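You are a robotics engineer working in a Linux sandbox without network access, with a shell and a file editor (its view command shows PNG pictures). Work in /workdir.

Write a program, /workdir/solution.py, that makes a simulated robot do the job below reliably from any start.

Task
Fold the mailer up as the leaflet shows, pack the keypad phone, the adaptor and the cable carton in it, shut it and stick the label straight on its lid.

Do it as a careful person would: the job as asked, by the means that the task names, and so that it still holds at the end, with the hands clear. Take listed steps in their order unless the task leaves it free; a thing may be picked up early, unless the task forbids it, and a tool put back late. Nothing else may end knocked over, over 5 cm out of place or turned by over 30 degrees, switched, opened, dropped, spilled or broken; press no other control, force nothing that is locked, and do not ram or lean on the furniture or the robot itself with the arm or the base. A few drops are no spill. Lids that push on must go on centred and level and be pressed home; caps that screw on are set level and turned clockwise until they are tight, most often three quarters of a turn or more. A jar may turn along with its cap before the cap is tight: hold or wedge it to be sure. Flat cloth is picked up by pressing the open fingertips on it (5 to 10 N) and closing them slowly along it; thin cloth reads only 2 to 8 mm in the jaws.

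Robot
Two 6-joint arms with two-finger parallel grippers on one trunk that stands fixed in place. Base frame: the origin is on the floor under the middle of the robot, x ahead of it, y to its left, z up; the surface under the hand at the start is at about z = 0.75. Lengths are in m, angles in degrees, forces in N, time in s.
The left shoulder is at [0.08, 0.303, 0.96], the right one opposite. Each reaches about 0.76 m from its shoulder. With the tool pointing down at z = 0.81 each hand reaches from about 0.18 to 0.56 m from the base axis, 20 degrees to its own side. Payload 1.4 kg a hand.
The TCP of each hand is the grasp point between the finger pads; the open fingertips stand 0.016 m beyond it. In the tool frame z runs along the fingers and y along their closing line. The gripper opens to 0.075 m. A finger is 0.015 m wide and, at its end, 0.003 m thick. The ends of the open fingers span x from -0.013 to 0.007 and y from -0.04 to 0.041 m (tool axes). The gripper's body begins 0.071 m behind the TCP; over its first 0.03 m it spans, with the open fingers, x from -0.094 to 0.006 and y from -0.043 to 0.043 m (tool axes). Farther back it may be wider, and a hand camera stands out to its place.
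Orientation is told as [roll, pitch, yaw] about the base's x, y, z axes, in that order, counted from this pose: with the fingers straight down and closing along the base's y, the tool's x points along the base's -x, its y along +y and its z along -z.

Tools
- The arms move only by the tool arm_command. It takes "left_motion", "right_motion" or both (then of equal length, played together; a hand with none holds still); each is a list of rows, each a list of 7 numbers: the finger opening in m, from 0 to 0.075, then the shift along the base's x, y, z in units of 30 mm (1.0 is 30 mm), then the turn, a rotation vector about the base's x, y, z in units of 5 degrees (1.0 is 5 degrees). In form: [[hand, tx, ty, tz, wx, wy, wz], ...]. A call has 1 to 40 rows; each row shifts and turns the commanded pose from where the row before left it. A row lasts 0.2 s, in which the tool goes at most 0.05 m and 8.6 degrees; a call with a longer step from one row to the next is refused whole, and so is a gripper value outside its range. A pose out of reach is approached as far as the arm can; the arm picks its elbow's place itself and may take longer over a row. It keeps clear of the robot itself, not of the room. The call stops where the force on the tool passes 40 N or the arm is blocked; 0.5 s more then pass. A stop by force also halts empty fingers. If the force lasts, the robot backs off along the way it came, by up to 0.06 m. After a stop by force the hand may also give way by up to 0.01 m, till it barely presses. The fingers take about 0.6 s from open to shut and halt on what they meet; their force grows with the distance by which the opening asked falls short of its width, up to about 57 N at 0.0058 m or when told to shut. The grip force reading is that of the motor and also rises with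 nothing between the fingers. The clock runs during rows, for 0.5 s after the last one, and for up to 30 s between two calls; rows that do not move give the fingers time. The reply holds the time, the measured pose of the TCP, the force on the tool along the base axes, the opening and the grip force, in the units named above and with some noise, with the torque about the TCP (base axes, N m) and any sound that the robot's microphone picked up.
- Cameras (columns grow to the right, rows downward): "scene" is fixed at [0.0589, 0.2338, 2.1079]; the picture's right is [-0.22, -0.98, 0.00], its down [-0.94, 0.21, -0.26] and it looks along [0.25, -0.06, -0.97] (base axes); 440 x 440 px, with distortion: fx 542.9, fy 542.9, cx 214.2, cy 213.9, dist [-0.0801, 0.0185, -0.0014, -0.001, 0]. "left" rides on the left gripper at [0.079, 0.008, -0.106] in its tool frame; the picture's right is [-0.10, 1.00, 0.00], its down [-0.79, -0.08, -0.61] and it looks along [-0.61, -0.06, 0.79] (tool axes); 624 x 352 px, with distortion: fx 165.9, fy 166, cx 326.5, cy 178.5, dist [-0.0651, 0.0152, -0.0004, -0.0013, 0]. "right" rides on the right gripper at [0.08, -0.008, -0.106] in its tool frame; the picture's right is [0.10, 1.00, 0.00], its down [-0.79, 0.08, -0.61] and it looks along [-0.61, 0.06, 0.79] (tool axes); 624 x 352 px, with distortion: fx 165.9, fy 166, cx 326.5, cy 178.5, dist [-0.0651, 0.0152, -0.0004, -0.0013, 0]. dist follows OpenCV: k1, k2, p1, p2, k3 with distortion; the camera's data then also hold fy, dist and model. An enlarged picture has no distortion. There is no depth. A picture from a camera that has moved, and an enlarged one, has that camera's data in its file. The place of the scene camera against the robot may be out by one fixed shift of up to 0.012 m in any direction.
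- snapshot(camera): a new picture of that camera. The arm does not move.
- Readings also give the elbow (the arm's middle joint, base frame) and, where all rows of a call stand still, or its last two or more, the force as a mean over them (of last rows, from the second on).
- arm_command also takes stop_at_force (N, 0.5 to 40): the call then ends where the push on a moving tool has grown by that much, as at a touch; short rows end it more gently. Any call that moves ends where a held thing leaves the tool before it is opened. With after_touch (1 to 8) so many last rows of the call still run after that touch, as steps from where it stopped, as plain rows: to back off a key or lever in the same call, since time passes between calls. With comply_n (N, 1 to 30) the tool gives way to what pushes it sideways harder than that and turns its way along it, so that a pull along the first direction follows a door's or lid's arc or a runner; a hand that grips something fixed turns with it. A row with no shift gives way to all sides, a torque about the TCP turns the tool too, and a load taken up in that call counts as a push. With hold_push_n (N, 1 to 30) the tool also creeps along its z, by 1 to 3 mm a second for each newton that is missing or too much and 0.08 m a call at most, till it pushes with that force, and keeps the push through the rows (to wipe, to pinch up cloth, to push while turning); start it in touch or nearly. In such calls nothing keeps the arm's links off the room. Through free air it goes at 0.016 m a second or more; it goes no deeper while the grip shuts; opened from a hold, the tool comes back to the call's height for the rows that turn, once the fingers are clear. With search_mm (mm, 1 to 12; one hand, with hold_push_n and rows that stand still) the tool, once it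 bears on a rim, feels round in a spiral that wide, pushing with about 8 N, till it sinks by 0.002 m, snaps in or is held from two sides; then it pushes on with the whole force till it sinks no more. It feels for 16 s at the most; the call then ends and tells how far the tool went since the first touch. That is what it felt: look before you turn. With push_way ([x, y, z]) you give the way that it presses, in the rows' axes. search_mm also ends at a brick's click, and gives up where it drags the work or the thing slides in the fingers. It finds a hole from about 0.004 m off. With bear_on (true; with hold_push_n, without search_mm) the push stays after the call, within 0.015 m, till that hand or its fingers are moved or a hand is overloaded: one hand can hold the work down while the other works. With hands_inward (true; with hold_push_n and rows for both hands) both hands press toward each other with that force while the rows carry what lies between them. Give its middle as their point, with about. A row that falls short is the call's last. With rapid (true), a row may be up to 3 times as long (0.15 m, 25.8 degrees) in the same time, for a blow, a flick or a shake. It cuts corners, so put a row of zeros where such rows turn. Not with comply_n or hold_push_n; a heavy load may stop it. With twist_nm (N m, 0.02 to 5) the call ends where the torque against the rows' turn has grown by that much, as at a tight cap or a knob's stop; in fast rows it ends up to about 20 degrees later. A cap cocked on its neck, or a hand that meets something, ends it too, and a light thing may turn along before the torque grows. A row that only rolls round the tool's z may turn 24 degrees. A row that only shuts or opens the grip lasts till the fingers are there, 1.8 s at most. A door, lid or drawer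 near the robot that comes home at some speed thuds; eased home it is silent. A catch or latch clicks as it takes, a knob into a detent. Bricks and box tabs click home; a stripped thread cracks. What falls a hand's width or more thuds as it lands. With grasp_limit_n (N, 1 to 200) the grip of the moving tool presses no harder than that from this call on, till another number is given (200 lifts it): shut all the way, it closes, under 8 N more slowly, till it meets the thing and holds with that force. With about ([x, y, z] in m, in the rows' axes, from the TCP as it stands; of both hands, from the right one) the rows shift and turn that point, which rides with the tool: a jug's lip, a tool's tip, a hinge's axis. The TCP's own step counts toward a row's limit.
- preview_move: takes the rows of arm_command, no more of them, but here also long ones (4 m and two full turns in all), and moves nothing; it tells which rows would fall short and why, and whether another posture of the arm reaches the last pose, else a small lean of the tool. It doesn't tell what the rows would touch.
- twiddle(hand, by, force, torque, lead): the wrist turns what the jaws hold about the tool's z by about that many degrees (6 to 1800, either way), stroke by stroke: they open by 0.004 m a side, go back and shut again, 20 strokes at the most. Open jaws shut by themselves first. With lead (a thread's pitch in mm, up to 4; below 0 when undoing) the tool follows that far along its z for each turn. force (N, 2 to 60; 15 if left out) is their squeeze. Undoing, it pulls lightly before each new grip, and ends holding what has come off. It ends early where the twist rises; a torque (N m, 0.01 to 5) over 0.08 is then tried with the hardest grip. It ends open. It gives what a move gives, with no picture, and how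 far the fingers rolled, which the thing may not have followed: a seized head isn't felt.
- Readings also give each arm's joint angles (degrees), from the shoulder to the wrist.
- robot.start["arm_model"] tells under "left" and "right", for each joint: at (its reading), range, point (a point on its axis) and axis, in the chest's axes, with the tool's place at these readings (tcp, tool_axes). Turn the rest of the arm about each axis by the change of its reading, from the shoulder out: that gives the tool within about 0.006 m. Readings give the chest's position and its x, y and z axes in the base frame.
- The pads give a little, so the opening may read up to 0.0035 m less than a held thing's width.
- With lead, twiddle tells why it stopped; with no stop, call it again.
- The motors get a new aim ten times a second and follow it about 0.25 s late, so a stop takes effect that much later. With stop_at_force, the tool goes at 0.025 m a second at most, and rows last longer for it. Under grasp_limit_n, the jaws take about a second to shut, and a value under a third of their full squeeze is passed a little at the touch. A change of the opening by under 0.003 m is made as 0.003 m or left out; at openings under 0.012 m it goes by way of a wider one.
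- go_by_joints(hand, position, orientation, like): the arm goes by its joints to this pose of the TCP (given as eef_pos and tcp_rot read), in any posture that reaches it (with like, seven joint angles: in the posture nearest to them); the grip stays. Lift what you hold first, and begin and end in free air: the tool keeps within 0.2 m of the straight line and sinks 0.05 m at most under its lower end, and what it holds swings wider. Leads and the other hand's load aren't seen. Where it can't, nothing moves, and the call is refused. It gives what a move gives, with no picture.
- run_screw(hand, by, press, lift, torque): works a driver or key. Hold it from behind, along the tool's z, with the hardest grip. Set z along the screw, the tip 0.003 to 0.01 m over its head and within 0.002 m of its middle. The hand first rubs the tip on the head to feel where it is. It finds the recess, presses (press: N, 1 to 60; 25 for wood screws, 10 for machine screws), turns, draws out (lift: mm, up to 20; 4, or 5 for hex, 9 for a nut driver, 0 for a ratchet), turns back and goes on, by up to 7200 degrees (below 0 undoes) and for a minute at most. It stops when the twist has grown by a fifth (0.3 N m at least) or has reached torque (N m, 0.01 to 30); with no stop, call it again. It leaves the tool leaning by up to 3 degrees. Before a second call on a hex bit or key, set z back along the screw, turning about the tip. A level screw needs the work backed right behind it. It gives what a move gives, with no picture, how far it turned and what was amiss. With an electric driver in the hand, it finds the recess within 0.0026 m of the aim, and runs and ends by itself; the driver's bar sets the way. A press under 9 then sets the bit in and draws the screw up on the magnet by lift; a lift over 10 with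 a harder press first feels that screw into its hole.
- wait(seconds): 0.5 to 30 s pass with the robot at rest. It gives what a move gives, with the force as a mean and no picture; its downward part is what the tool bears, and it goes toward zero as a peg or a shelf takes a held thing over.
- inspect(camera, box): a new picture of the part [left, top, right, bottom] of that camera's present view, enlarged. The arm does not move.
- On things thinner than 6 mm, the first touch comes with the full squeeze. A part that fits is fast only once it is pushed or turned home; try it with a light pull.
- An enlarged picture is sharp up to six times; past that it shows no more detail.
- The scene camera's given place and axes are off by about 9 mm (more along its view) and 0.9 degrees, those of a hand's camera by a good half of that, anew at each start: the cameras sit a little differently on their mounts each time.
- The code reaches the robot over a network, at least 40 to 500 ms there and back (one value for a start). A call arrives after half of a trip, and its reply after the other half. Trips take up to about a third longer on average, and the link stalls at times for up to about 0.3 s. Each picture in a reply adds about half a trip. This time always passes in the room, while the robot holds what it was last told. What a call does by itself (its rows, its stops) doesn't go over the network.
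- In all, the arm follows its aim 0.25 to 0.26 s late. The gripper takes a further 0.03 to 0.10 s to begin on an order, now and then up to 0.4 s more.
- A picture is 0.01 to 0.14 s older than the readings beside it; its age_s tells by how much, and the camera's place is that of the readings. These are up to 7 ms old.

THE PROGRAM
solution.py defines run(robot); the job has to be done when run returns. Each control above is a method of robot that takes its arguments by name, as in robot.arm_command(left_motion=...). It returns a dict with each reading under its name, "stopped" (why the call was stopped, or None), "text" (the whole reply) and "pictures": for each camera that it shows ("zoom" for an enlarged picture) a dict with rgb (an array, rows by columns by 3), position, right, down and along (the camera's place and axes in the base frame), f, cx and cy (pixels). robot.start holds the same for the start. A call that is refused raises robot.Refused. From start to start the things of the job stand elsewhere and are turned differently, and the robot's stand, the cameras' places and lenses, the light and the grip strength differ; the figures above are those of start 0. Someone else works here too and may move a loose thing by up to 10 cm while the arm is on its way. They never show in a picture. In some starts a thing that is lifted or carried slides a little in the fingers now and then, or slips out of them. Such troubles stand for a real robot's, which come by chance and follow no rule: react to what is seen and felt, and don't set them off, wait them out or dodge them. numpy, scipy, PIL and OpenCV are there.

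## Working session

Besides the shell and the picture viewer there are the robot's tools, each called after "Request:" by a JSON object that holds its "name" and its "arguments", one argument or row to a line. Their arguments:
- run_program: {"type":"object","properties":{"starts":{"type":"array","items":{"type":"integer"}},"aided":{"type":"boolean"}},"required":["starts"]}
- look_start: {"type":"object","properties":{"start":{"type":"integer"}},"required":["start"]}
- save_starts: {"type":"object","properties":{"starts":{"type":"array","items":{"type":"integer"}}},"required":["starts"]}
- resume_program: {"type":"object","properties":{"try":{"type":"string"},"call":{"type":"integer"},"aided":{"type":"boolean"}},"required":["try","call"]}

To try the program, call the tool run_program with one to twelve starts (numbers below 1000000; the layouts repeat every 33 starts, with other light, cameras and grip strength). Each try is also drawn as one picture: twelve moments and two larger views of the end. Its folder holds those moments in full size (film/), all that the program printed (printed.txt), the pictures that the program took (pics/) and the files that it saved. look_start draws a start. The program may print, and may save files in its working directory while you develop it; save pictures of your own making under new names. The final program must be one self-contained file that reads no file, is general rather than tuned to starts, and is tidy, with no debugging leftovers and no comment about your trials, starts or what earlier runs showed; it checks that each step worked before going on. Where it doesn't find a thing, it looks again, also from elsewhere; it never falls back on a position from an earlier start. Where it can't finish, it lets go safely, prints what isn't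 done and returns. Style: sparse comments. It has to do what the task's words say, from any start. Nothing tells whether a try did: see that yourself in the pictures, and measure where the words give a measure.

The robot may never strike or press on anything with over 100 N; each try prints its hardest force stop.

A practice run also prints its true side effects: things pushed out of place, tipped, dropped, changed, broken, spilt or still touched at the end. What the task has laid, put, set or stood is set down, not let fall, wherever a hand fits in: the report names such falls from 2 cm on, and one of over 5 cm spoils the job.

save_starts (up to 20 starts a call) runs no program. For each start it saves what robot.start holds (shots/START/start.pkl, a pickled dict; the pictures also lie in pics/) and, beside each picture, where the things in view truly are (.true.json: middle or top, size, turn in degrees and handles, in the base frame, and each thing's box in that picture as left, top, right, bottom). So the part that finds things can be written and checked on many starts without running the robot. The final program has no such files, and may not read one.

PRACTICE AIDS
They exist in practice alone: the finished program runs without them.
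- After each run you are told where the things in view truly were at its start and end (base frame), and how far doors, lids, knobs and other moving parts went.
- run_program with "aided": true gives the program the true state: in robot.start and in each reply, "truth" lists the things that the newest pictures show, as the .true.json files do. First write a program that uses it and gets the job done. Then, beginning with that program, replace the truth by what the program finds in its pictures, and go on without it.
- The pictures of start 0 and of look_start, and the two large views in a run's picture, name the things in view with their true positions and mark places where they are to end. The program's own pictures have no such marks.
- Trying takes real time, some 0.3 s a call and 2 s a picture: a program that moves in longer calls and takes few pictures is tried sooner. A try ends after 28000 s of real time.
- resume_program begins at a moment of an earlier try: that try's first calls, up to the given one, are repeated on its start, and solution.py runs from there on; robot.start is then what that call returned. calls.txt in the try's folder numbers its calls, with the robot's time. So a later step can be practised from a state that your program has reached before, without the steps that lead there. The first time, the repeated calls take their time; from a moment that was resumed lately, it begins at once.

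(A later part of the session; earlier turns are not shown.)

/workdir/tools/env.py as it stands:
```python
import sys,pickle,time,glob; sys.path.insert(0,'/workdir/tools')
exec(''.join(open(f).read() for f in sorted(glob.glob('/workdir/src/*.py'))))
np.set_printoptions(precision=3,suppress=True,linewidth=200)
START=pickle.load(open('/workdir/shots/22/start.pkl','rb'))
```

```bash
cd /workdir; for s in 0 22; do echo "== $s"; sed -n '/#### place_blank/,$p' runs/085_start$s/log.txt | grep -v 'follow' | cut -c1-170 | head -42; done
```

```text
== 0
#### place_blank call 82 t=126 real 201
82 #### m[2 0 2] 0 
== ckpt place_blank call 82
83 pry_front+8 L[-80 62 40] F[-1 1 0] w75 m[2 0 2] 0 
86 pry_front+10 L[-81 58 0] F[0 1 24] w75 m[2 0 1] 0 
87 pry_front+12 L[-82 58 0] F[0 -2 27] w73 g6 m[1 0 1] 0 
88 pry_front+12 L[-81 58 0] F[-5 0 26] w72 g15 m[1 0 1] 0 
89 pry_front+16 L[-77 58 14] F[-4 0 16] w70 g8 m[1 0 1] 0 fw=25
90 pry_front+16 L[-72 58 20] F[-2 0 15] w68 m[2 0 1] 0 fw=12
91 pry_front+21 L[-81 61 77] F[1 0 -1] w75 m[2 0 2] 0 fw=12
   .pry_front True
   .measure {} 0.75 (0.382 0.074 4) [-0.0, 0.0]
   track [382.  74.] 3.9 {} 0.75
92 seen m[2 0 2] 0 fw=12
93 crack_bac+2 R[-111 -70 62] F[-3 -11 6] w28 m[2 0 2] 0 fw=12
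94 hold+2 L[90 73 74] F[-3 1 1] w0 m[2 0 2] 0 fw=12
95 hold+3 L[88 74 4] F[1 1 15] w0 m[2 0 2] 0 fw=12
96 hold+4 L[87 76 2] F[-1 1 26] w0 m[2 0 2] 0 fw=12
  [97] >> right hand out of reach, approached as far as the arm can: row 2 (row 2: the arm would meet the robot's body; short by 0.008 m and 0.0 degrees)
  [98] >> right hand out of reach, approached as far as the arm can: row 1 (row 1: the arm would meet the robot's body; short by 0.01 m and 1.0 degrees)
98 crack_bac+5 R[-116 -55 46] F[1 0 2] w28 m[2 0 2] 0 fw=12
  [99] >> right hand out of reach, approached as far as the arm can: row 1 (row 1: the arm would meet the robot's body; short by 0.009 m and 2.0 degrees)
  [100] >> right hand out of reach, approached as far as the arm can: row 1 (row 1: the arm would meet the robot's body; short by 0.011 m and 2.0 degrees)
100 crack_bac+7 R[-116 -56 42] F[0 0 0] w22 m[2 0 2] 0 fw=12
106 crack_bac+16 R[-65 -57 74] F[1 0 2] w0 m[2 0 2] 0 fw=12
107 let_go+4 L[94 131 94] F[1 0 -2] w0 m[2 -1 2] 0 fw=12
108 crack_bac+18 R[-44 -58 33] F[-1 -2 1] w0 m[2 -1 2] 0 fw=12
109 crack_bac+19 R[-78 -58 24] F[0 1 1] w0 m[2 -1 2] 0 fw=12
110 raise_bac+3 L[165 135 120] F[0 1 0] w50 m[2 -1 2] 0 fw=12
111 raise_bac+4 L[165 77 50] F[2 0 -1] w44 m[2 -1 2] 0 fw=12
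112 raise_bac+5 R[-79 -58 24] F[0 0 1] w30 m[1 -1 2] 0 fw=11
113 raise_bac+7 R[-109 -56 130] F[0 0 -2] w30 m[1 -1 2] 0 fw=11
114 hold+2 R[-26 -60 115] F[-1 0 0] w0 m[1 -1 2] 0 fw=11
115 hold+3 R[-34 -63 4] F[-3 -1 15] w0 m[1 0 1] 0 fw=11
116 hold+4 R[-38 -64 -1] F[-5 -5 25] w0 m[1 0 1] 0 fw=11
117 raise_bac+9 L[155 64 65] F[2 1 -1] w44 m[2 0 1] 0 fw=11
123 raise_bac+12 L[133 141 98] F[-3 -1 1] w44 m[2 0 1] 0 fw=11
124 raise_bac+13 L[154 160 80] F[-3 -2 0] w0 m[2 0 1] 0 fw=11
125 let_go+4 R[-28 -63 111] F[0 0 -1] w0 m[3 1 2] 0 fw=11
126 hold+2 R[-1 -178 110] F[-3 -1 -1] w0 m[3 1 2] 0 
127 hold+3 R[-4 -179 -1] F[1 0 15] w0 m[3 1 2] 0 
128 hold+4 R[-6 -178 -3] F[0 -1 26] w0 m[3 1 2] 0 
== 22
#### place_blank call 81 t=127 real 215
81 #### m[10 -4 2] -1 
== ckpt place_blank call 81
82 pry_front+8 L[-81 62 39] F[-1 1 1] w75 m[10 -4 2] -1 
86 pry_front+10 L[-80 61 -2] F[-4 -1 21] w75 m[10 -4 1] -1 
87 pry_front+12 L[-79 61 -3] F[-5 0 22] w74 g11 m[9 -4 1] -1 
88 pry_front+16 L[-75 61 12] F[-4 1 15] w72 g3 m[9 -4 1] -1 fw=24
89 pry_front+16 L[-70 61 19] F[-1 0 16] w71 m[9 -4 1] -1 fw=7
90 pry_front+21 L[-80 61 76] F[1 -2 0] w75 m[9 -4 2] -1 fw=7
   .pry_front True
   .measure {} 0.76 (0.375 -0.029 9) [-0.0, 0.0]
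   track [375. -29.] 8.7 {} 0.76
91 seen m[10 -4 2] -1 fw=7
92 crack_bac+2 R[-105 -65 63] F[-1 -7 7] w28 m[10 -4 2] -1 fw=7
93 hold+2 L[92 73 77] F[-3 2 1] w0 m[10 -4 2] -1 fw=7
94 hold+3 L[89 74 3] F[0 0 17] w0 m[10 -4 2] -1 fw=7
95 hold+4 L[86 77 -1] F[1 1 26] w0 m[10 -4 2] -1 fw=7
  [96] >> right hand out of reach, approached as far as the arm can: row 3 (row 3: the arm would meet the robot's body; short by 0.009 m and 0.0 degrees)
  [97] >> right hand out of reach, approached as far as the arm can: row 1 (row 1: the arm would meet the robot's body; short by 0.009 m and 1.0 degrees)
97 crack_bac+5 R[-116 -56 36] F[-2 0 1] w28 m[10 -4 2] -1 fw=7
  [98] >> right hand out of reach, approached as far as the arm can: row 1 (row 1: the arm would meet the robot's body; short by 0.005 m and 2.0 degrees)
99 crack_bac+7 R[-84 -57 22] F[0 0 0] w0 m[10 -4 2] -1 fw=7
100 release+2 R[-84 -57 22] F[0 0 1] w0 m[10 -4 2] -1 fw=7
101 release+3 R[-83 -58 23] F[1 1 1] w30 m[10 -4 2] -1 fw=5
102 let_go+4 R[-143 -83 106] F[2 0 -2] w30 m[10 -4 2] -1 fw=6
103 let_go+4 L[91 72 92] F[2 -1 0] w0 m[10 -4 1] -1 fw=6
105 pry_front+8 L[-79 59 44] F[-2 3 0] w75 m[10 -4 1] -1 fw=6
  [107] STOP stopped in row 2 (left hand): the force on the tool passed its limit at 40 N (the readings are from after the stop); the commanded pose is now the measured o
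107 pry_front+10 L[-81 63 2] F[0 0 0] w75 m[10 -4 2] -1 fw=6
108 pry_front+12 L[-81 63 -3] F[-3 -1 23] w72 m[10 -4 1] -1 fw=6
109 pry_front+12 L[-80 64 -3] F[-5 1 23] w71 g14 m[10 -4 1] -1 fw=5
110 pry_front+16 L[-76 63 12] F[-4 1 15] w70 g5 m[10 -4 1] -1 fw=31
111 pry_front+16 L[-71 63 19] F[-3 2 16] w69 m[10 -4 1] -1 fw=43
112 pry_front+21 L[-78 63 75] F[1 -2 -1] w75 m[10 -4 2] -1 fw=17
   .pry_front True
   .measure {} 0.75 (0.375 -0.029 9) [-0.0, 0.1]
   track [375. -29.] 8.7 {} 0.75
113 seen m[10 -4 2] -1 fw=17
114 crack_bac+2 R[-110 -66 63] F[-1 -7 5] w28 m[10 -4 2] -1 fw=17
115 hold+2 L[90 71 76] F[-4 1 -1] w0 m[10 -4 2] -1 fw=17
116 hold+3 L[87 72 3] F[1 1 14] w0 m[10 -4 2] -1 fw=17
117 hold+4 L[85 76 -1] F[-2 1 25] w0 m[10 -4 2] -1 fw=17
```

```bash
cd /workdir; grep -E 'crack_bac\+[25]|under' runs/085_start1{19,27,31}/log.txt | cut -c1-150; grep -B1 -A8 'pick+4' runs/085_start5/log.txt | head -30 | cut -c1-200; ls runs/085_start11/pics | tail -8;  cat tools/pic.py; cat tools/mont.py
```

```text
runs/085_start119/log.txt:92 crack_bac+2 R[-109 -68 65] F[-3 -10 6] w28 m[2 -5 2] -1 fw=11
runs/085_start119/log.txt:97 crack_bac+5 R[-98 -52 13] F[-2 -2 0] w28 m[2 -5 2] -1 fw=11
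runs/085_start127/log.txt:107 crack_bac+2 R[-112 -82 52] F[-1 -9 1] w28 m[5 1 2] -0 fw=14
runs/085_start127/log.txt:112 crack_bac+5 R[-93 -54 14] F[-2 -2 1] w28 m[5 1 2] -0 fw=14
runs/085_start131/log.txt:92 crack_bac+2 R[-106 -77 63] F[0 -11 6] w28 m[-5 3 2] 1 fw=14
runs/085_start131/log.txt:98 crack_bac+5 R[-97 -53 13] F[-1 -1 2] w28 m[-5 3 2] 1 fw=14
   .spot keypad phone (0.220 0.320 -94) [0 9 8] 1 t0
23 pick+4 L[-167 214 137] F[1 2 0] w72 m[10 3 1] 1 
24 pick+5 L[-169 212 69] F[0 1 1] w72 m[10 3 1] 1 
   .spot keypad phone (0.219 0.318 -94) [-2 10  8] 1 t0
26 follow+5 L[-168 214 37] F[0 0 0] w72 m[10 3 1] 1 
  [27] >> left hand out of reach, approached as far as the arm can: row 1 (row 1: the arm would meet the robot's body; short by 0.008 m and 0.0 degrees)
27 pick+10 L[-168 214 37] F[-1 0 1] w72 m[10 3 1] 1 
  [28] >> left hand out of reach, approached as far as the arm can: row 1 (row 1: the arm would meet the robot's body; short by 0.034 m and 1.0 degrees)
28 pick+13 L[-167 214 36] F[0 0 0] w48 m[10 3 1] 1 
29 pick+15 L[-167 214 76] F[0 1 0] w24 m[10 3 1] 1 
--
   .spot keypad phone (0.220 0.320 -94) [0 9 8] 1 t0
33 pick+4 L[-172 213 137] F[-1 1 -1] w72 m[10 3 1] 1 
34 pick+5 L[-171 213 69] F[-1 0 1] w72 m[10 3 1] 1 
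   .spot keypad phone (0.219 0.318 -94) [-2 10  8] 1 t0
  [36] >> left hand out of reach, approached as far as the arm can: row 2 (row 2: the arm would meet the robot's body; short by 0.01 m and 0.0 degrees)
36 follow+5 L[-173 213 55] F[-1 -1 0] w72 m[10 3 1] 1 
  [37] >> left hand out of reach, approached as far as the arm can: row 1 (row 1: the arm would meet the robot's body; short by 0.011 m and 1.0 degrees)
37 pick+10 L[-173 213 55] F[0 0 1] w72 m[10 3 1] 1 
  [38] >> left hand out of reach, approached as far as the arm can: row 1 (row 1: the arm would meet the robot's body; short by 0.05 m and 1.0 degrees)
38 pick+13 L[-174 213 53] F[1 1 0] w48 m[10 3 1] 1 
--
   .spot keypad phone (0.220 0.320 -94) [0 9 8] 1 t0
43 pick+4 L[-166 215 136] F[0 2 0] w72 m[10 3 1] 1 
44 pick+5 L[-166 214 69] F[0 -1 2] w72 m[10 3 1] 1 
   .spot keypad phone (0.218 0.317 86) [  3 -10   8] 1 t0
46 follow+5 L[-167 215 34] F[0 0 1] w72 m[10 3 1] 1 
47 follow+5 L[-168 214 36] F[0 0 0] w72 m[10 3 1] 1 
  [48] >> left hand out of reach, approached as far as the arm can: row 1 (row 1: the arm would meet the robot's body; short by 0.008 m and 0.0 degrees)
48 pick+10 L[-167 214 34] F[-1 1 0] w72 m[10 3 1] 1 
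049_zoom.json
049_zoom.png
052_left.json
052_left.png
056_zoom.json
056_zoom.png
060_left.json
060_left.png
exec(open('/workdir/tools/env.py').read())
import json
def pic(path):
    d=json.load(open(path.replace('.png','.json'))); d['rgb']=cv2.imread(path)[...,::-1].copy(); return d
def view(run,name,camera='scene'):
    r=sorted(glob.glob(f'/workdir/runs/{run}*'))[-1]
    return View(pic(f'{r}/pics/{name}.png'),View(pic(f'{r}/pics/000_{camera}.png')).tone())
import sys,cv2,glob,numpy as np
# mont.py run pattern cols size [i0 i1]
run=sorted(glob.glob('/workdir/runs/*'))[-1] if sys.argv[1]=='-' else glob.glob('/workdir/runs/%03d_*'%int(sys.argv[1]))[0]
fs=sorted(f for p in sys.argv[2].split(',') for f in glob.glob(run+('/pics/*%s*.png'%p if not p.startswith('/') else p)))
cols=int(sys.argv[3]); W=int(sys.argv[4])
if len(sys.argv)>5: fs=fs[int(sys.argv[5]):int(sys.argv[6])]
ims=[]
for f in fs:
    im=cv2.imread(f); h,w=im.shape[:2]
    im=cv2.resize(im,(W,int(W*h/w)),interpolation=cv2.INTER_AREA if W<w else cv2.INTER_CUBIC)
    cv2.putText(im,f.split('/')[-1][:-4],(4,14),0,0.5,(0,255,255),1); ims.append(im)
rows=[]
for i in range(0,len(ims),cols):
    a=ims[i:i+cols]; H=max(x.shape[0] for x in a)
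    a=[np.pad(x,((0,H-x.shape[0]),(0,0),(0,0))) for x in a]
    a+=[np.zeros((H,W,3),np.uint8)]*(cols-len(a)); rows.append(np.hstack(a))
cv2.imwrite('/workdir/view/a.png',np.vstack(rows)); print(run,len(fs))
```

```bash
cd /workdir; for s in 119 127 131; do echo == $s; sed -n '/#### fold_ends/,/#### fold_right_ears/p' runs/085_start$s/log.txt | sed -n '/clamp_ear/,$p' | cut -c1-170; done
```

```text
== 119
183 clamp_ear+3 L[-21 94 101] F[2 0 0] w36 m[8 -13 1] -5 bw=57 fw=87 lbe=87 lfe=96 rbe=-5
184 follow+5 L[0 93 72] F[-2 1 1] w36 m[8 -13 1] -5 bw=57 fw=87 lbe=87 lfe=96
185 clamp_ear+5 L[11 95 20] F[-1 0 1] w36 m[8 -13 1] -5 bw=57 fw=87 lbe=87 lfe=96
186 clamp_ear+6 L[11 91 20] F[-1 0 0] w3 g9 m[7 -13 1] -5 bw=57 fw=87 lbe=87 lfe=84
   .measure {'back': np.float64(79.9)} 0.31 (0.418 0.025 -5) [56.6, -0.5]
188 clamp_ear+13 L[10 87 19] F[0 0 7] w2 g9 m[7 -13 1] -5 bw=57 fw=87 lbe=87 lfe=86
   .measure {'back': np.float64(79.9)} 0.32 (0.418 0.025 -5) [56.6, -0.5]
190 clamp_ear+13 L[10 87 18] F[-1 0 8] w2 g9 m[7 -12 1] -5 bw=57 fw=88 lbe=87 lfe=87
   .measure {'back': np.float64(79.9)} 0.31 (0.418 0.025 -5) [56.6, -0.5]
192 clamp_ear+13 L[10 86 16] F[0 0 9] w3 g8 m[7 -12 1] -5 bw=57 fw=88 lbe=87 lfe=87
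   .measure {'back': np.float64(79.8)} 0.31 (0.418 0.025 -5) [56.6, -0.5]
194 clamp_ear+13 L[10 86 15] F[0 0 10] w2 g9 m[7 -12 1] -5 bw=57 fw=88 lbe=87 lfe=87
   .measure {'back': np.float64(79.9)} 0.32 (0.418 0.025 -5) [56.6, -0.5]
196 clamp_ear+14 L[10 86 15] F[-1 1 11] w2 g9 m[7 -12 1] -5 bw=57 fw=88 lbe=87 lfe=87
197 clamp_ear+15 L[5 88 4] F[2 -1 16] w2 g52 m[7 -12 2] -4 bw=57 fw=88 lbe=87 lfe=86
198 release+2 R[-52 -41 35] F[0 2 -4] w2 g52 m[7 -12 2] -4 bw=57 fw=88 lbe=87 lfe=87
199 release+3 R[-52 -40 36] F[0 -1 -1] w30 m[7 -12 2] -4 t1 bw=57 fw=88 lbe=87 lfe=87
200 let_go+4 R[-58 -85 133] F[-1 0 -1] w30 m[7 -12 2] -4 t1 bw=57 fw=88 lbe=87 lfe=87
#### fold_left_ears call 200 t=365 real 694
200 #### m[7 -12 2] -4 t1 bw=57 fw=88 lbe=87 lfe=87
== ckpt fold_left_ears call 200
201 fold_ear+9 R[64 -187 123] F[0 1 2] w0 m[7 -12 2] -4 t1 bw=57 fw=88 lbe=87 lfe=87 rbe=-5
202 fold_ear+10 R[89 -145 39] F[0 -4 1] w0 m[15 -7 2] 1 t1 fw=89 lbe=87 lfe=92 rbe=4
203 follow+5 R[46 -131 36] F[3 1 -2] w0 m[17 -6 3] 2 t1 fw=89 lbe=87 lfe=93
204 follow+5 R[27 -121 36] F[1 1 -1] w0 m[17 -6 3] 2 t1 fw=89 lbe=87 lfe=93
205 follow+5 R[18 -107 38] F[0 -1 -2] w0 m[17 -6 3] 2 t1 fw=89 lbe=87 lfe=93
206 follow+5 R[16 -90 40] F[-2 -2 1] w0 m[17 -6 2] 2 t1 fw=89 lbe=87 lfe=93
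207 follow+5 R[18 -74 37] F[-1 -2 0] w0 m[17 -6 2] 2 t1 fw=89 lbe=87 lfe=93
208 follow+5 R[31 -60 37] F[-2 -2 0] w0 m[17 -6 2] 2 bw=69 fw=89 lbe=87 lfe=93
209 follow+5 R[44 -52 35] F[-2 -1 0] w0 m[17 -6 2] 2 bw=69 fw=89 lbe=87 lfe=93
210 fold_ear+13 R[ 0 -128 41] F[2 2 -1] w0 m[17 -6 2] 2 fw=89 lbe=87 lfe=93 rfe=-2
211 fold_ear+14 R[-12 -150 119] F[0 1 -1] w0 m[17 -6 2] 2 bw=69 fw=89 lbe=87 lfe=93
212 fold_ear+9 R[-99 -188 125] F[0 1 0] w0 m[17 -6 2] 2 bw=69 fw=89 lbe=87 lfe=93
213 fold_ear+10 R[-77 -131 34] F[-1 -1 1] w0 m[17 -6 2] 2 bw=69 fw=89 lbe=87 lfe=93
214 follow+5 R[-44 -129 35] F[-1 -1 1] w0 m[17 -6 2] 2 fw=89 lbe=87 lfe=93
215 follow+5 R[-34 -125 35] F[-3 -1 1] w0 m[17 -6 2] 2 fw=89 lbe=87 lfe=93 rfe=13
216 follow+5 R[-23 -113 35] F[-3 -3 0] w0 m[17 -6 2] 2 t1 fw=89 lbe=87 lfe=93 rfe=36
217 follow+5 R[-17 -101 33] F[-4 -5 1] w0 m[18 -5 2] 3 fw=89 lbe=87 lfe=93 rfe=81
218 follow+5 R[-5 -65 48] F[0 -1 1] w0 m[18 -5 2] 3 t1 fw=89 lbe=87 lfe=93 rfe=144
219 follow+5 R[-21 -53 46] F[4 0 0] w0 m[18 -5 2] 3 bw=69 fw=89 lbe=87 lfe=93 rfe=172
220 follow+5 R[-25 -52 46] F[5 -3 1] w0 m[15 -5 1] 1 bw=69 fw=89 lbe=87 lfe=93 rfe=171
221 follow+5 R[-28 -51 45] F[6 -3 5] w0 m[14 -5 1] 1 bw=69 fw=89 lbe=87 lfe=93 rfe=171
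222 follow+5 R[-30 -51 44] F[4 -6 8] w0 m[14 -5 1] 1 bw=69 fw=89 lbe=87 lfe=93 rfe=171
223 follow+5 R[-31 -51 44] F[5 -6 7] w0 m[13 -5 1] 0 bw=69 fw=89 lbe=87 lfe=93 rfe=172
224 fold_ear+13 R[ 3 -130 38] F[-2 -1 1] w0 m[13 -5 1] 0 fw=89 lbe=87 lfe=93 rfe=100
225 fold_ear+14 R[-6 -150 119] F[-1 1 -1] w0 m[14 -5 1] 0 bw=69 fw=89 lbe=87 lfe=93 rfe=100
226 take_ears+2 R[-19 -88 100] F[0 -1 0] w36 m[14 -5 1] 0 bw=69 fw=89 lbe=87 lfe=93 rfe=100
227 follow+5 R[-1 -90 71] F[-1 -1 0] w36 m[14 -5 1] 0 fw=89 lbe=87 lfe=93 rfe=100
228 follow+5 R[2 -90 73] F[-1 -2 -1] w36 m[14 -5 1] 0 fw=89 lbe=87 lfe=93 rfe=100
229 follow+5 R[0 -92 72] F[-2 0 0] w36 m[14 -5 1] 1 fw=89 lbe=87 lfe=93 rfe=100
230 take_ears+4 R[5 -93 12] F[0 1 1] w36 m[14 -5 1] 1 fw=89 lbe=87 lfe=93 rfe=100
231 take_ears+5 R[5 -94 10] F[2 0 2] w2 g51 m[14 -5 1] 1 fw=89 lbe=87 lfe=93 rfe=89
232 take_ears+6 R[3 -95 8] F[-1 0 14] w2 g51 m[14 -5 1] 1 fw=89 lbe=87 lfe=93 rfe=88
233 release+2 L[9 90 8] F[-2 1 -3] w2 g51 m[14 -5 2] 1 fw=89 lbe=87 lfe=93 rfe=88
234 release+3 L[6 90 8] F[0 0 -1] w30 m[14 -5 1] 1 fw=90 lbe=87 lfe=93 rfe=88
235 let_go+4 L[-51 94 97] F[0 1 -1] w30 m[13 -5 1] 1 bw=69 fw=90 lbe=87 lfe=93 rfe=88
#### fold_right_ears call 235 t=426 real 869
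== 127
197 clamp_ear+3 L[-19 93 101] F[2 0 -1] w36 m[9 -3 1] -2 bw=78 fw=86 lbe=89 lfe=96 llwg=2
198 follow+5 L[1 93 71] F[-3 0 0] w36 m[9 -3 1] -2 bw=78 fw=86 lbe=89 lfe=96 llwg=2
199 clamp_ear+5 L[11 94 20] F[-1 0 0] w36 m[9 -3 1] -2 bw=78 fw=86 lbe=89 lfe=96 llwg=2
200 clamp_ear+6 L[12 93 20] F[-2 0 1] w3 g9 m[9 -3 1] -2 bw=78 fw=86 lbe=87 lfe=87 llwg=2
   .measure {'back': np.float64(78.5)} 0.41 (0.403 0.049 -3) [78.3, 5.2]
202 clamp_ear+13 L[10 91 19] F[0 0 7] w3 g9 m[9 -3 1] -2 bw=79 fw=86 lbe=87 lfe=88 llwg=2
   .measure {'back': np.float64(79.2)} 0.44 (0.403 0.049 -3) [79.0, 5.2]
204 clamp_ear+13 L[10 89 18] F[-1 0 8] w3 g9 m[9 -3 1] -2 bw=80 fw=86 lbe=88 lfe=89 llwg=2
   .measure {'back': np.float64(79.8)} 0.45 (0.403 0.049 -3) [79.7, 5.2]
206 clamp_ear+13 L[9 88 16] F[-1 0 9] w3 g8 m[9 -3 1] -2 bw=81 fw=87 lbe=90 lfe=90 llwg=2
   .measure {'back': np.float64(81.3)} 0.46 (0.403 0.049 -3) [81.2, 5.2]
208 clamp_ear+13 L[9 88 14] F[-1 1 10] w3 g9 m[9 -3 1] -2 bw=83 fw=87 lbe=90 lfe=90 llwg=2
   .measure {'back': np.float64(83.4)} 0.45 (0.403 0.049 -3) [83.3, 5.2]
210 clamp_ear+14 L[9 88 14] F[-1 1 9] w2 g54 m[9 -3 1] -2 bw=84 fw=87 lbe=90 lfe=90 llwg=2
211 clamp_ear+15 L[7 89 12] F[-3 1 20] w2 g54 m[9 -3 1] -2 bw=84 fw=87 lbe=90 lfe=90 llwg=2
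212 release+2 R[-53 -38 36] F[-1 0 -1] w2 g54 m[9 -3 2] -2 bw=84 fw=87 lbe=90 lfe=90 llwg=2
213 release+3 R[-52 -38 38] F[0 -1 -1] w30 m[9 -3 2] -2 bw=84 fw=87 lbe=90 lfe=90 llwg=2
214 let_go+4 R[-60 -87 131] F[1 -1 -2] w30 m[9 -3 2] -2 bw=84 fw=87 lbe=90 lfe=90 llwg=2
#### fold_left_ears call 214 t=385 real 677
214 #### m[9 -3 2] -2 bw=84 fw=87 lbe=90 lfe=90 llwg=2
== ckpt fold_left_ears call 214
215 fold_ear+9 R[62 -188 121] F[0 1 1] w0 m[9 -3 2] -2 bw=84 fw=87 lbe=90 lfe=90 llwg=2 rbe=-5
216 fold_ear+10 R[86 -157 32] F[0 -5 3] w0 m[9 -3 2] -2 fw=87 lbe=90 lfe=90 rbe=-13
217 follow+5 R[54 -152 37] F[1 -3 2] w0 m[9 -3 1] -2 fw=87 lbe=90 lfe=90 rbe=26
218 follow+5 R[23 -114 37] F[0 -1 0] w0 m[11 -2 1] -1 lbe=90 lfe=90 rbe=76
219 follow+5 R[12 -103 36] F[0 -1 -2] w0 m[11 -2 2] -1 lbe=90 lfe=90 rbe=60
220 follow+5 R[15 -83 42] F[-1 -2 0] w0 m[11 -2 2] -1 fw=87 lbe=90 lfe=90 rbe=41
221 follow+5 R[18 -71 38] F[0 -2 0] w0 m[11 -2 2] -1 bw=84 fw=87 lbe=90 lfe=90 rbe=41
222 follow+5 R[31 -60 36] F[-2 -3 0] w0 m[11 -2 2] -1 bw=84 fw=87 lbe=90 lfe=90 rbe=41
223 follow+5 R[45 -50 36] F[-2 -1 1] w0 m[11 -2 2] -1 bw=84 fw=87 lbe=90 lfe=90 rbe=41
224 fold_ear+13 R[-3 -131 40] F[0 0 1] w0 m[12 -2 2] -1 fw=87 lbe=90 lfe=91 rbe=41
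225 fold_ear+14 R[-13 -153 119] F[-1 0 -3] w0 m[12 -2 2] -1 bw=84 fw=87 lbe=90 lfe=91 llwg=2
226 fold_ear+9 R[-101 -189 124] F[2 1 0] w0 m[12 -2 2] -1 bw=84 fw=87 lbe=90 lfe=91 llwg=2
227 fold_ear+10 R[-77 -134 32] F[-2 -2 2] w0 m[12 -2 2] -1 bw=84 fw=87 lbe=91 lfe=91
228 follow+5 R[-49 -132 34] F[-2 0 2] w0 m[12 -2 2] -1 fw=87 lbe=91 lfe=91 rbe=41 rfe=12
229 follow+5 R[-35 -126 35] F[-3 -2 1] w0 m[12 -2 2] -1 fw=87 lbe=91 lfe=91 rbe=41 rfe=31
230 follow+5 R[-21 -111 35] F[-4 -3 1] w0 m[12 -2 2] 0 fw=87 lbe=91 lfe=91 rbe=41 rfe=68
231 follow+5 R[-9 -92 40] F[-2 -2 1] w0 m[12 -2 2] 0 fw=87 lbe=91 lfe=91 rbe=41 rfe=103
232 follow+5 R[-11 -70 42] F[-1 -1 0] w0 m[12 -2 2] 0 fw=87 lbe=91 lfe=91 rbe=41 rfe=133
233 follow+5 R[-25 -57 40] F[2 0 1] w0 m[12 -2 2] 0 bw=84 fw=87 lbe=91 lfe=91 rbe=41 rfe=160
234 follow+5 R[-33 -53 41] F[4 -1 -1] w0 m[12 -2 2] -1 bw=84 fw=87 lbe=91 lfe=91 rbe=41 rfe=172
235 follow+5 R[-35 -53 40] F[3 -3 4] w0 m[11 -2 1] -1 bw=84 fw=87 lbe=91 lfe=91 rbe=41 rfe=172
236 follow+5 R[-37 -52 40] F[3 -1 2] w0 m[10 -2 1] -2 bw=84 fw=87 lbe=91 lfe=92 rbe=41 rfe=172
237 follow+5 R[-39 -51 40] F[5 -3 4] w0 m[9 -1 1] -2 bw=84 fw=87 lbe=91 lfe=92 rbe=41 rfe=172
238 fold_ear+13 R[ 2 -133 38] F[-1 0 -1] w0 m[9 -2 2] -2 lbe=91 lfe=92 rbe=41 rfe=99
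239 fold_ear+14 R[-8 -150 119] F[-1 1 -1] w0 m[9 -2 2] -2 bw=84 fw=87 lbe=91 lfe=92 llwg=2 rbe=41
240 take_ears+2 R[-19 -92 98] F[0 -2 1] w36 m[9 -2 2] -2 bw=84 fw=87 lbe=91 lfe=92 rbe=41 rfe=99
241 follow+5 R[0 -93 71] F[-2 -2 0] w36 m[9 -2 2] -2 fw=87 lbe=91 lfe=92 rbe=41 rfe=99
242 take_ears+4 R[5 -92 12] F[-1 0 1] w36 m[9 -2 2] -2 fw=87 lbe=91 lfe=92 rbe=41 rfe=99
243 take_ears+5 R[5 -92 11] F[1 0 1] w2 g54 m[10 -2 2] -2 fw=87 lbe=91 lfe=92 rbe=41 rfe=94
244 take_ears+6 R[1 -93 8] F[0 1 13] w2 g54 m[10 -2 1] -2 fw=87 lbe=91 lfe=92 rbe=41 rfe=93
245 release+2 L[13 90 14] F[-4 1 3] w2 g54 m[10 -2 1] -2 fw=87 lbe=91 lfe=91 rbe=41 rfe=93
246 release+3 L[13 90 15] F[0 0 -1] w30 m[10 -2 1] -2 fw=88 lbe=89 lfe=91 rbe=41 rfe=92
247 let_go+4 L[-49 91 97] F[0 1 -1] w30 m[9 -1 2] -2 bw=78 fw=88 lbe=89 lfe=91 rbe=41 rfe=92
#### fold_right_ears call 247 t=445 real 818
== 131
186 clamp_ear+3 L[-21 90 100] F[0 1 0] w36 m[-5 3 1] 0 bw=79 fw=87 lbe=88 lfe=97 llwg=2
187 follow+5 L[0 93 70] F[-2 2 0] w36 m[-5 3 1] 0 bw=79 fw=87 lbe=88 lfe=97 llwg=2
188 clamp_ear+5 L[13 93 19] F[0 0 1] w36 m[-5 3 1] 0 bw=79 fw=87 lbe=88 lfe=97 llwg=2
189 clamp_ear+6 L[14 93 20] F[0 1 2] w3 g9 m[-5 3 1] 0 bw=79 fw=87 lbe=91 lfe=91 llwg=2
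   .measure {'back': np.float64(79.6)} 0.43 (0.398 0.049 1) [79.0, 1.3]
191 clamp_ear+13 L[10 92 15] F[1 0 2] w3 g9 m[-5 3 1] 0 bw=84 fw=87 lbe=90 lfe=90 llwg=2
   .measure {'back': np.float64(84.6)} 0.41 (0.398 0.049 1) [84.1, 1.3]
193 clamp_ear+13 L[9 92 14] F[2 0 4] w3 g9 m[-5 3 1] 0 bw=86 fw=87 lbe=90 lfe=90 llwg=2
   .measure {'back': np.float64(86.1)} 0.40 (0.398 0.049 1) [85.6, 1.3]
195 clamp_ear+13 L[9 92 14] F[0 1 5] w3 g9 m[-5 3 1] 0 bw=86 fw=87 lbe=90 lfe=90 llwg=2
   .measure {'back': np.float64(86.5)} 0.39 (0.398 0.049 1) [86.0, 1.3]
197 clamp_ear+14 L[9 91 14] F[0 0 8] w2 g58 m[-5 3 1] 0 bw=86 fw=87 lbe=91 lfe=91 llwg=2
198 clamp_ear+15 L[7 92 13] F[-1 1 18] w2 g58 m[-5 3 1] 0 bw=86 fw=87 lbe=91 lfe=91 llwg=2
199 release+2 R[-55 -38 35] F[0 1 -3] w2 g59 m[-5 3 2] 0 bw=86 fw=87 lbe=91 lfe=91 llwg=2
200 release+3 R[-54 -37 36] F[-1 0 0] w30 m[-5 3 2] 0 bw=86 fw=87 lbe=91 lfe=91
201 let_go+4 R[-59 -87 132] F[0 1 0] w30 m[-5 3 2] 0 bw=86 fw=87 lbe=91 lfe=91
#### fold_left_ears call 201 t=379 real 657
201 #### m[-5 3 2] 0 bw=86 fw=87 lbe=91 lfe=91
== ckpt fold_left_ears call 201
202 fold_ear+9 R[61 -189 123] F[-1 1 0] w0 m[-5 3 2] 0 bw=86 fw=87 lbe=91 lfe=91 rbe=-5
203 fold_ear+10 R[83 -153 33] F[0 -5 1] w0 m[-5 3 2] 0 fw=87 lbe=91 lfe=91 rbe=-10
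204 follow+5 R[47 -145 36] F[1 -3 0] w0 m[-5 3 2] 0 lbe=91 lfe=91 rbe=33
205 follow+5 R[28 -123 36] F[1 -1 -1] w0 m[-4 3 2] 0 lbe=90 lfe=91 rbe=65
206 follow+5 R[18 -104 39] F[-1 -2 -2] w0 m[-4 3 2] 0 lbe=90 lfe=91 rbe=85
207 follow+5 R[15 -89 39] F[0 -1 0] w0 m[-4 3 2] 0 fw=87 lbe=91 lfe=91 rbe=102
208 follow+5 R[17 -73 36] F[0 -1 0] w0 m[-4 3 2] 0 bw=86 lbe=91 lfe=91 rbe=122
209 follow+5 R[30 -57 37] F[-2 -2 1] w0 m[-4 3 2] 0 bw=86 lbe=91 lfe=91 rbe=148
210 follow+5 R[43 -49 37] F[-2 -2 1] w0 m[-4 3 2] 0 bw=86 fw=87 lbe=91 lfe=91 rbe=164
211 fold_ear+13 R[-2 -132 38] F[1 1 -2] w0 m[-4 3 2] 0 lbe=90 lfe=91 rbe=85
212 fold_ear+14 R[-11 -151 120] F[-1 0 -2] w0 m[-4 3 2] 0 bw=86 fw=87 lbe=90 lfe=91
213 fold_ear+9 R[-102 -190 124] F[0 1 0] w0 m[-4 3 2] 0 bw=86 fw=87 lbe=90 lfe=91
214 fold_ear+10 R[-78 -133 33] F[-1 0 1] w0 m[-4 3 2] 0 bw=86 fw=87 lbe=91 lfe=91
215 follow+5 R[-49 -131 35] F[-1 0 1] w0 m[-4 3 2] 0 lbe=90 lfe=91 rbe=85 rfe=15
216 follow+5 R[-34 -124 34] F[-2 -1 0] w0 m[-4 3 2] 0 lbe=90 lfe=90 rbe=85 rfe=36
217 follow+5 R[-19 -112 36] F[-3 -2 0] w0 m[-4 3 2] 0 lbe=90 lfe=90 rbe=85 rfe=67
218 follow+5 R[-10 -92 40] F[-1 -2 1] w0 m[-4 3 2] 0 lbe=90 lfe=91 rbe=85 rfe=97
219 follow+5 R[-12 -70 42] F[0 -1 0] w0 m[-4 3 2] 0 fw=87 lbe=90 lfe=91 rbe=85 rfe=125
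220 follow+5 R[-29 -60 37] F[3 1 0] w0 m[-4 3 2] 0 bw=86 fw=87 lbe=90 lfe=91 rbe=85 rfe=152
221 follow+5 R[-38 -51 39] F[4 0 0] w0 m[-4 4 2] 0 bw=86 fw=87 lbe=91 lfe=91 rbe=85 rfe=172
222 follow+5 R[-40 -51 38] F[4 -1 -1] w0 m[-5 4 2] 0 bw=86 fw=87 lbe=91 lfe=91 rbe=85 rfe=172
223 follow+5 R[-40 -51 38] F[2 -1 0] w0 m[-5 4 2] 0 bw=86 fw=87 lbe=91 lfe=91 rbe=85 rfe=172
224 follow+5 R[-41 -51 38] F[3 1 0] w0 m[-5 4 2] 0 bw=86 fw=87 lbe=91 lfe=92 rbe=85 rfe=172
225 fold_ear+13 R[ 4 -131 38] F[-2 0 0] w0 m[-5 4 2] 0 lbe=91 lfe=92 rbe=85 rfe=99
226 fold_ear+14 R[-7 -152 119] F[0 0 -1] w0 m[-5 4 2] -1 bw=87 fw=87 lbe=91 lfe=92 rfe=99
227 take_ears+2 R[-21 -92 100] F[-1 -2 0] w36 m[-5 4 2] -1 bw=87 fw=87 lbe=91 lfe=92 rbe=85 rfe=99
228 follow+5 R[-1 -93 72] F[-2 0 0] w36 m[-5 4 2] -1 bw=87 fw=87 lbe=91 lfe=92 rbe=85 rfe=99
229 take_ears+4 R[5 -92 11] F[-1 0 2] w36 m[-5 4 2] -1 fw=87 lbe=92 lfe=92 rbe=85 rfe=99
230 take_ears+5 R[5 -93 10] F[0 0 1] w2 g58 m[-5 4 2] -1 fw=87 lbe=92 lfe=92 rbe=89 rfe=89
231 take_ears+6 R[2 -94 8] F[1 0 13] w2 g58 m[-5 4 1] -1 fw=87 lbe=91 lfe=92 rbe=89 rfe=89
232 release+2 L[11 92 14] F[-1 0 0] w2 g58 m[-5 4 1] -1 fw=87 lbe=91 lfe=92 rbe=89 rfe=89
233 release+3 L[12 92 14] F[1 0 -2] w30 m[-5 4 1] -1 fw=87 lbe=88 lfe=95 rbe=89 rfe=89
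234 let_go+4 L[-40 91 109] F[1 0 -2] w30 m[-5 4 1] -1 bw=87 fw=87 lfe=95 rbe=89 rfe=89
#### fold_right_ears call 234 t=440 real 827
```

```bash
cd /workdir; for s in 119; do echo == $s; sed -n '/crack_bac+2/,/clamp_ear+3/p' runs/085_start$s/log.txt | cut -c1-150; done; for s in 127 131; do echo == $s; sed -n '/#### place_blank/,/#### fold_right_side/p' runs/085_start$s/log.txt | grep -E 'measure|seen|STOP|>>|stand_b'| cut -c1-150; done
```

```text
== 119
92 crack_bac+2 R[-109 -68 65] F[-3 -10 6] w28 m[2 -5 2] -1 fw=11
93 hold+2 L[89 70 78] F[-3 1 0] w0 m[2 -5 2] -1 fw=11
94 hold+3 L[86 73 3] F[3 1 15] w0 m[2 -5 2] -1 fw=11
95 hold+4 L[83 74 -1] F[1 1 24] w0 m[2 -5 2] -1 fw=11
96 follow+5 R[-116 -54 21] F[0 1 1] w28 m[2 -5 2] -1 fw=11
97 crack_bac+5 R[-98 -52 13] F[-2 -2 0] w28 m[2 -5 2] -1 fw=11
98 follow+5 R[-94 -53 29] F[-1 1 -1] w28 m[2 -5 5] -1 t4 bw=4 fw=15
99 follow+5 R[-83 -56 23] F[-1 -1 1] w28 m[3 -6 6] 0 t4 bw=4 fw=16
100 follow+5 R[-79 -56 27] F[-2 -1 -2] w28 m[3 -6 7] 0 t6 bw=6 fw=16
101 crack_bac+7 R[-73 -55 33] F[-2 -1 1] w2 g41 m[3 -6 7] 0 t6 bw=6 fw=37
102 follow+5 R[-70 -54 53] F[3 1 -5] w2 g41 m[4 -6 16] 0 t15 bw=15 fw=33 low=2
103 follow+5 R[-60 -53 76] F[6 4 -6] w2 g42 m[8 -5 26] -1 t27 bw=27 fw=27 low=2
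104 follow+5 R[-44 -54 98] F[4 2 -8] w2 g41 m[14 -5 37] -1 t40 bw=40 fw=22
105 follow+5 R[-27 -55 112] F[1 1 -7] w2 g42 m[20 -5 43] -1 t49 bw=49 fw=22
106 follow+5 R[-3 -56 127] F[-1 -1 -9] w2 g41 m[29 -5 50] 0 t61 bw=60 fw=18
107 follow+5 R[2 -57 131] F[2 3 -8] w2 g41 m[32 -6 51] 0 t63 bw=63 fw=15
108 follow+5 R[5 -57 132] F[2 4 -8] w2 g41 m[33 -6 52] 0 t65 bw=64 fw=13
109 follow+5 R[6 -57 132] F[-1 0 -9] w2 g41 m[34 -6 52] 0 t65 bw=65 fw=12
110 crack_bac+16 R[-57 -54 82] F[1 1 1] w2 g42 m[9 -6 30] -1 t31 bw=31 fw=23 low=2
111 let_go+4 L[85 129 94] F[-2 -1 -1] w0 m[9 -6 30] -1 t31 fw=24
112 crack_bac+18 R[-40 -54 41] F[-3 -2 1] w2 g42 m[10 -4 7] -1 t6 fw=100
113 crack_bac+19 R[-76 -55 31] F[1 0 1] w2 g42 m[-1 -7 4] -1 t2 fw=50
114 raise_bac+3 L[165 135 123] F[4 1 0] w50 m[-1 -7 4] -1 t2 fw=50
115 raise_bac+4 L[164 80 51] F[3 0 0] w44 m[-1 -7 4] -1 t2 bw=28 fw=50
116 raise_bac+5 R[-76 -55 30] F[0 0 1] w30 m[0 -7 1] -1 bw=28 fw=50
117 raise_bac+7 R[-109 -54 134] F[1 0 -1] w30 m[0 -7 1] -1 bw=28 fw=50
118 hold+2 R[-31 -60 115] F[-2 -2 -1] w0 m[0 -7 1] -1 bw=28 fw=50
119 hold+3 R[-33 -62 5] F[-2 -1 13] w0 m[0 -7 1] -1 bw=28 fw=50
120 hold+4 R[-36 -62 3] F[-2 -2 19] w0 m[0 -7 1] -1 bw=28 fw=50
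121 raise_bac+9 L[158 70 63] F[3 1 -2] w44 m[0 -7 1] -1 bw=34 fw=50 llwg=4
122 follow+5 L[128 68 94] F[4 0 -3] w44 m[0 -7 1] -1 bw=48 fw=50 llwg=10 l=2
123 follow+5 L[93 67 117] F[6 0 -2] w44 m[0 -7 2] -1 bw=61 fw=50 llwg=13 l=4
124 follow+5 L[63 70 125] F[1 0 0] w44 m[0 -7 1] -1 bw=74 fw=50 llwg=7 l=5
125 follow+5 L[27 70 127] F[2 -1 -3] w44 m[0 -7 1] -1 bw=90 fw=50 llwg=3 l=5
126 follow+5 L[-12 69 120] F[4 0 0] w44 m[0 -7 1] -1 bw=109 fw=50 llwg=2 l=5
127 raise_bac+12 L[129 140 98] F[-2 -1 3] w44 m[0 -7 1] 0 bw=48 fw=50
128 raise_bac+13 L[153 157 81] F[-4 -2 0] w0 m[0 -7 1] 0 bw=48 fw=50
129 let_go+4 R[-29 -58 116] F[0 0 -2] w0 m[1 -6 1] 0 bw=48 fw=50
130 hold+2 R[-1 -173 114] F[-4 -1 -1] w0 m[1 -6 1] 0 
131 hold+3 R[-2 -174 2] F[1 -1 16] w0 m[1 -6 2] 0 
132 hold+4 R[-3 -175 0] F[-1 1 25] w0 m[1 -6 2] 0 
133 raise_bac+16 L[136 81 98] F[1 0 -1] w0 m[1 -6 9] 0 t4 bw=58 llwg=3 row=2
134 follow+5 L[88 76 115] F[4 1 -1] w0 m[1 -6 9] 0 t4 bw=77 llwg=5 l=2 row=2
135 follow+5 L[52 64 127] F[4 2 0] w0 m[1 -6 13] 0 t5 bw=94 llwg=5 l=3 row=3
136 follow+5 L[13 43 116] F[2 0 0] w0 m[1 -6 2] 0 bw=112 l=4
137 follow+5 L[-16 28 92] F[2 0 1] w0 m[1 -6 2] 0 bw=130 l=4
138 follow+5 L[-16 29 67] F[1 0 2] w0 m[1 -6 2] 0 bw=137 fw=49 l=10 rbe=-3
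139 follow+5 L[-2 28 51] F[1 1 4] w0 m[1 -6 2] 0 bw=140 fw=49 lbe=-7 l=7 rbe=-7
140 follow+5 L[-1 31 41] F[7 0 10] w0 m[1 -6 1] 0 bw=144 lbe=-14 l=6 rbe=-14
141 raise_bac+21 L[82 71 118] F[-2 -1 0] w0 m[1 -6 2] 0 bw=84 lbe=-5 llwg=2 l=2 rbe=-5
142 let_go+4 L[82 162 140] F[-4 -3 1] w0 m[0 -6 2] 0 lbe=-5 llwg=2 rbe=-5
143 let_go+4 R[ 0 -171 122] F[0 0 -1] w0 m[0 -6 2] 0 lbe=-5 llwg=2 rbe=-5
   .measure {'front': np.float64(50.7), 'back': np.float64(78.5), 'lid': np.float64(-0.7)} 0.60 (0.409 0.032 -1) [83.6, 1.6]
   track [409.  32.] -1.0 {'front': 51, 'back': 78, 'lid': -1} 0.6
145 seen m[1 -4 2] 0 
#### fold_ends call 145 t=260 real 432
145 #### m[1 -4 2] 0 
== ckpt fold_ends call 145
146 take_fron+4 R[-108 -35 118] F[-1 -2 0] w33 m[1 -4 2] 0 bw=78 fw=49 rbe=-5
147 follow+5 R[-109 -37 67] F[0 0 2] w33 m[1 -4 2] 0 bw=78 fw=49 rbe=-5
148 follow+5 R[-108 -39 67] F[1 0 0] w33 m[1 -4 2] 0 bw=78 fw=49 rbe=-5
149 take_fron+6 R[-74 -39 28] F[-1 0 1] w33 m[1 -4 2] 0 bw=78 fw=49 rbe=-5
150 take_fron+7 R[-73 -38 27] F[-2 -1 1] w2 g51 m[2 -4 2] 0 bw=76 fw=50 rbe=-5
151 stand_fro+1 R[-57 -41 32] F[-1 0 13] w2 g51 m[4 -3 1] 0 bw=75 fw=82 rbe=-5
   .measure {'back': np.float64(75.4)} 0.56 (0.412 0.034 -1) [75.3, 0.9]
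   track [412.  34.] -1.1 {'back': 75} 0.56
152 seen m[2 -5 1] 0 bw=75 fw=82 rbe=-5
153 fold_ear+9 L[66 193 116] F[-1 1 2] w0 m[2 -5 1] 0 bw=75 fw=82 lbe=-5 rbe=-5
154 fold_ear+10 L[89 155 29] F[-1 4 2] w0 m[2 -5 1] -1 bw=75 fw=82 lbe=-7
155 follow+5 L[54 145 38] F[2 2 -1] w0 m[3 -5 1] -1 bw=76 fw=82 lbe=36
156 follow+5 L[37 123 44] F[1 2 -2] w0 m[3 -5 1] -1 bw=76 fw=82 lbe=67
157 follow+5 L[28 107 44] F[0 2 -2] w0 m[3 -5 1] -1 bw=78 fw=82 lbe=85
158 follow+5 L[22 89 45] F[-1 1 -1] w0 m[3 -5 1] -1 bw=79 fw=82 lbe=104
159 follow+5 L[29 74 44] F[-1 1 0] w0 m[3 -5 1] -1 bw=68 fw=82 lbe=122
160 follow+5 L[48 56 42] F[-2 1 1] w0 m[3 -5 1] -1 bw=62 fw=82 lbe=149
161 follow+5 L[62 51 36] F[-3 2 1] w0 m[3 -5 1] -1 bw=60 fw=82 lbe=169
162 fold_ear+13 L[7 134 50] F[0 -1 1] w0 m[3 -5 1] -1 fw=82 lbe=88
163 fold_ear+14 L[-3 154 129] F[-1 -1 0] w0 m[3 -5 1] -1 bw=61 fw=82 lbe=88
164 fold_ear+9 L[-104 191 121] F[1 -1 1] w0 m[3 -5 1] -1 bw=61 fw=83 rbe=-5
165 fold_ear+10 L[-81 134 31] F[1 0 0] w0 m[3 -5 1] -1 bw=61 fw=83 lbe=88
166 follow+5 L[-49 133 34] F[-2 1 0] w0 m[3 -5 1] -1 bw=61 fw=83 lbe=88 lfe=18
167 follow+5 L[-34 125 36] F[-2 0 0] w0 m[3 -5 1] -1 bw=61 fw=83 lbe=88 lfe=39
168 follow+5 L[-19 111 38] F[-3 1 0] w0 m[3 -5 1] -1 bw=61 fw=83 lbe=88 lfe=72
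169 follow+5 L[-9 91 42] F[-1 0 0] w0 m[3 -5 1] -1 bw=61 fw=83 lbe=88 lfe=99
170 follow+5 L[-17 72 40] F[1 1 0] w0 m[3 -5 1] -1 bw=61 fw=83 lbe=88 lfe=126
171 follow+5 L[-30 59 41] F[2 1 0] w0 m[3 -5 1] -1 bw=61 fw=83 lbe=88 lfe=151
172 follow+5 L[-41 52 39] F[1 1 1] w0 m[3 -5 1] -1 bw=61 fw=83 lbe=88 lfe=172 rbe=-5
173 follow+5 L[-42 52 39] F[1 1 1] w0 m[3 -5 1] -1 bw=61 fw=83 lbe=88 lfe=172 rbe=-5
174 follow+5 L[-42 52 39] F[2 1 3] w0 m[3 -5 1] -1 bw=61 fw=83 lbe=88 lfe=172 rbe=-5
175 fold_ear+13 L[1 134 40] F[-3 0 1] w0 m[3 -5 1] -1 fw=83 lbe=88 lfe=97
176 fold_ear+14 L[-8 151 120] F[0 0 -1] w0 m[3 -5 1] -1 fw=83 lbe=88 lfe=97
   .measure {'back': np.float64(73.3), 'left back ear': np.float64(86.4), 'left front ear': np.float64(86.6)} 0.35 (0.412 0.033 -1) [60.9, 0.7]
   track [412.  33.] -1.4 {'back': 73, 'left back ear': 86, 'left front ear': 87} 0.35
178 seen m[2 -4 1] -1 bw=61 fw=83 lbe=88 lfe=97 rbe=-5
179 stand_bac+3 L[117 163 150] F[-3 -1 0] w0 m[2 -4 1] -1 bw=61 fw=83 lbe=88 lfe=97 rbe=-5
180 stand_bac+4 L[50 75 123] F[2 1 0] w0 m[8 -13 1] -5 bw=56 fw=83 lbe=87 lfe=96 llwg=-2
181 stand_bac+5 L[98 166 118] F[-4 -3 0] w0 m[8 -13 1] -5 bw=56 fw=83 lbe=87 lfe=96 llwg=-2
182 stand_fro+1 R[-54 -45 32] F[-3 -2 13] w2 g51 m[8 -13 1] -5 bw=56 fw=87 lbe=87 lfe=96 llwg=-2
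183 clamp_ear+3 L[-21 94 101] F[2 0 0] w36 m[8 -13 1] -5 bw=57 fw=87 lbe=87 lfe=96 rbe=-5
== 127
   .measure {} 0.72 (0.398 0.051 -1) [-0.0, 0.0]
106 seen m[5 1 2] -0 fw=14
   .measure {'front': np.float64(47.8), 'back': np.float64(78.3), 'lid': np.float64(-0.2)} 0.58 (0.398 0.050 -1) [84.0, 1.6]
160 seen m[5 1 2] 0 
   .measure {'back': np.float64(74.6)} 0.56 (0.399 0.053 -1) [74.8, 0.9]
166 seen m[6 0 1] 0 bw=75 fw=82 rbe=-5
   .measure {'back': np.float64(71.9), 'left back ear': np.float64(86.0), 'left front ear': np.float64(86.0)} 0.39 (0.400 0.052 -1) [59.2, 0.8]
192 seen m[6 1 1] 0 bw=59 fw=83 lbe=89 lfe=96 rbe=-5
193 stand_bac+3 L[117 164 150] F[-3 -1 0] w0 m[6 1 1] 0 bw=59 fw=83 lbe=89 lfe=96 llwg=2 rbe=-5
194 stand_bac+4 L[53 74 125] F[4 0 -1] w0 m[8 -3 4] -2 t3 bw=92 fw=85 lbe=89 lfe=96 llwg=6 l=5 rbe=-5
195 stand_bac+5 L[98 166 118] F[-3 -2 1] w0 m[9 -3 1] -2 bw=78 fw=83 lbe=89 lfe=96 llwg=2 rbe=-5
   .measure {'back': np.float64(78.5)} 0.41 (0.403 0.049 -3) [78.3, 5.2]
   .measure {'back': np.float64(79.2)} 0.44 (0.403 0.049 -3) [79.0, 5.2]
   .measure {'back': np.float64(79.8)} 0.45 (0.403 0.049 -3) [79.7, 5.2]
   .measure {'back': np.float64(81.3)} 0.46 (0.403 0.049 -3) [81.2, 5.2]
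   .measure {'back': np.float64(83.4)} 0.45 (0.403 0.049 -3) [83.3, 5.2]
== 131
   .measure {} 0.77 (0.392 0.051 1) [-0.0, 0.0]
91 seen m[-5 3 2] 1 fw=14
   .measure {'front': np.float64(48.3), 'back': np.float64(79.4), 'lid': np.float64(-0.9)} 0.81 (0.394 0.048 1) [85.0, 1.6]
148 seen m[-5 4 1] 1 
   .measure {'back': np.float64(76.7)} 0.58 (0.397 0.050 1) [76.3, 1.0]
155 seen m[-4 4 1] 0 bw=76 fw=82 rbe=-5
   .measure {'back': np.float64(62.7), 'left back ear': np.float64(85.6), 'left front ear': np.float64(86.0)} 0.64 (0.398 0.049 1) [62.4, 0.8]
181 seen m[-5 3 1] 0 bw=62 fw=83 lbe=88 lfe=97 rbe=-5
182 stand_bac+3 L[137 161 137] F[-3 -2 0] w0 m[-5 3 1] 0 bw=62 fw=83 lbe=88 lfe=97 rbe=-5
183 stand_bac+4 L[53 74 123] F[4 2 0] w0 m[-5 3 3] 0 t1 bw=93 fw=84 lbe=88 lfe=97 llwg=4 l=4 rbe=-5
184 stand_bac+5 L[99 166 117] F[-4 -3 1] w0 m[-5 3 1] 0 bw=79 fw=83 lbe=88 lfe=97 llwg=2 rbe=-5
   .measure {'back': np.float64(79.6)} 0.43 (0.398 0.049 1) [79.0, 1.3]
   .measure {'back': np.float64(84.6)} 0.41 (0.398 0.049 1) [84.1, 1.3]
   .measure {'back': np.float64(86.1)} 0.40 (0.398 0.049 1) [85.6, 1.3]
   .measure {'back': np.float64(86.5)} 0.39 (0.398 0.049 1) [86.0, 1.3]
  [253] >> heard: click, click
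   .measure {} 0.30 (0.406 0.100 1) [87.3, 1.1]
264 seen m[-4 4 2] 0 bw=87 fw=88 lbe=90 lfe=90 liw=99 low=90 lwt=82 rfe=90
  [284] >> heard: click, click
   .measure {} 0.13 (0.392 0.060 6) [88.9, 0.6]
294 seen m[5 5 1] -1 bw=89 fw=89 lbe=90 lfe=90 liw=99 low=90 lwt=82 riw=95
   .measure {} 0.43 (0.406 0.058 5) [89.1, 0.5]
299 seen m[-3 5 1] 0 
```

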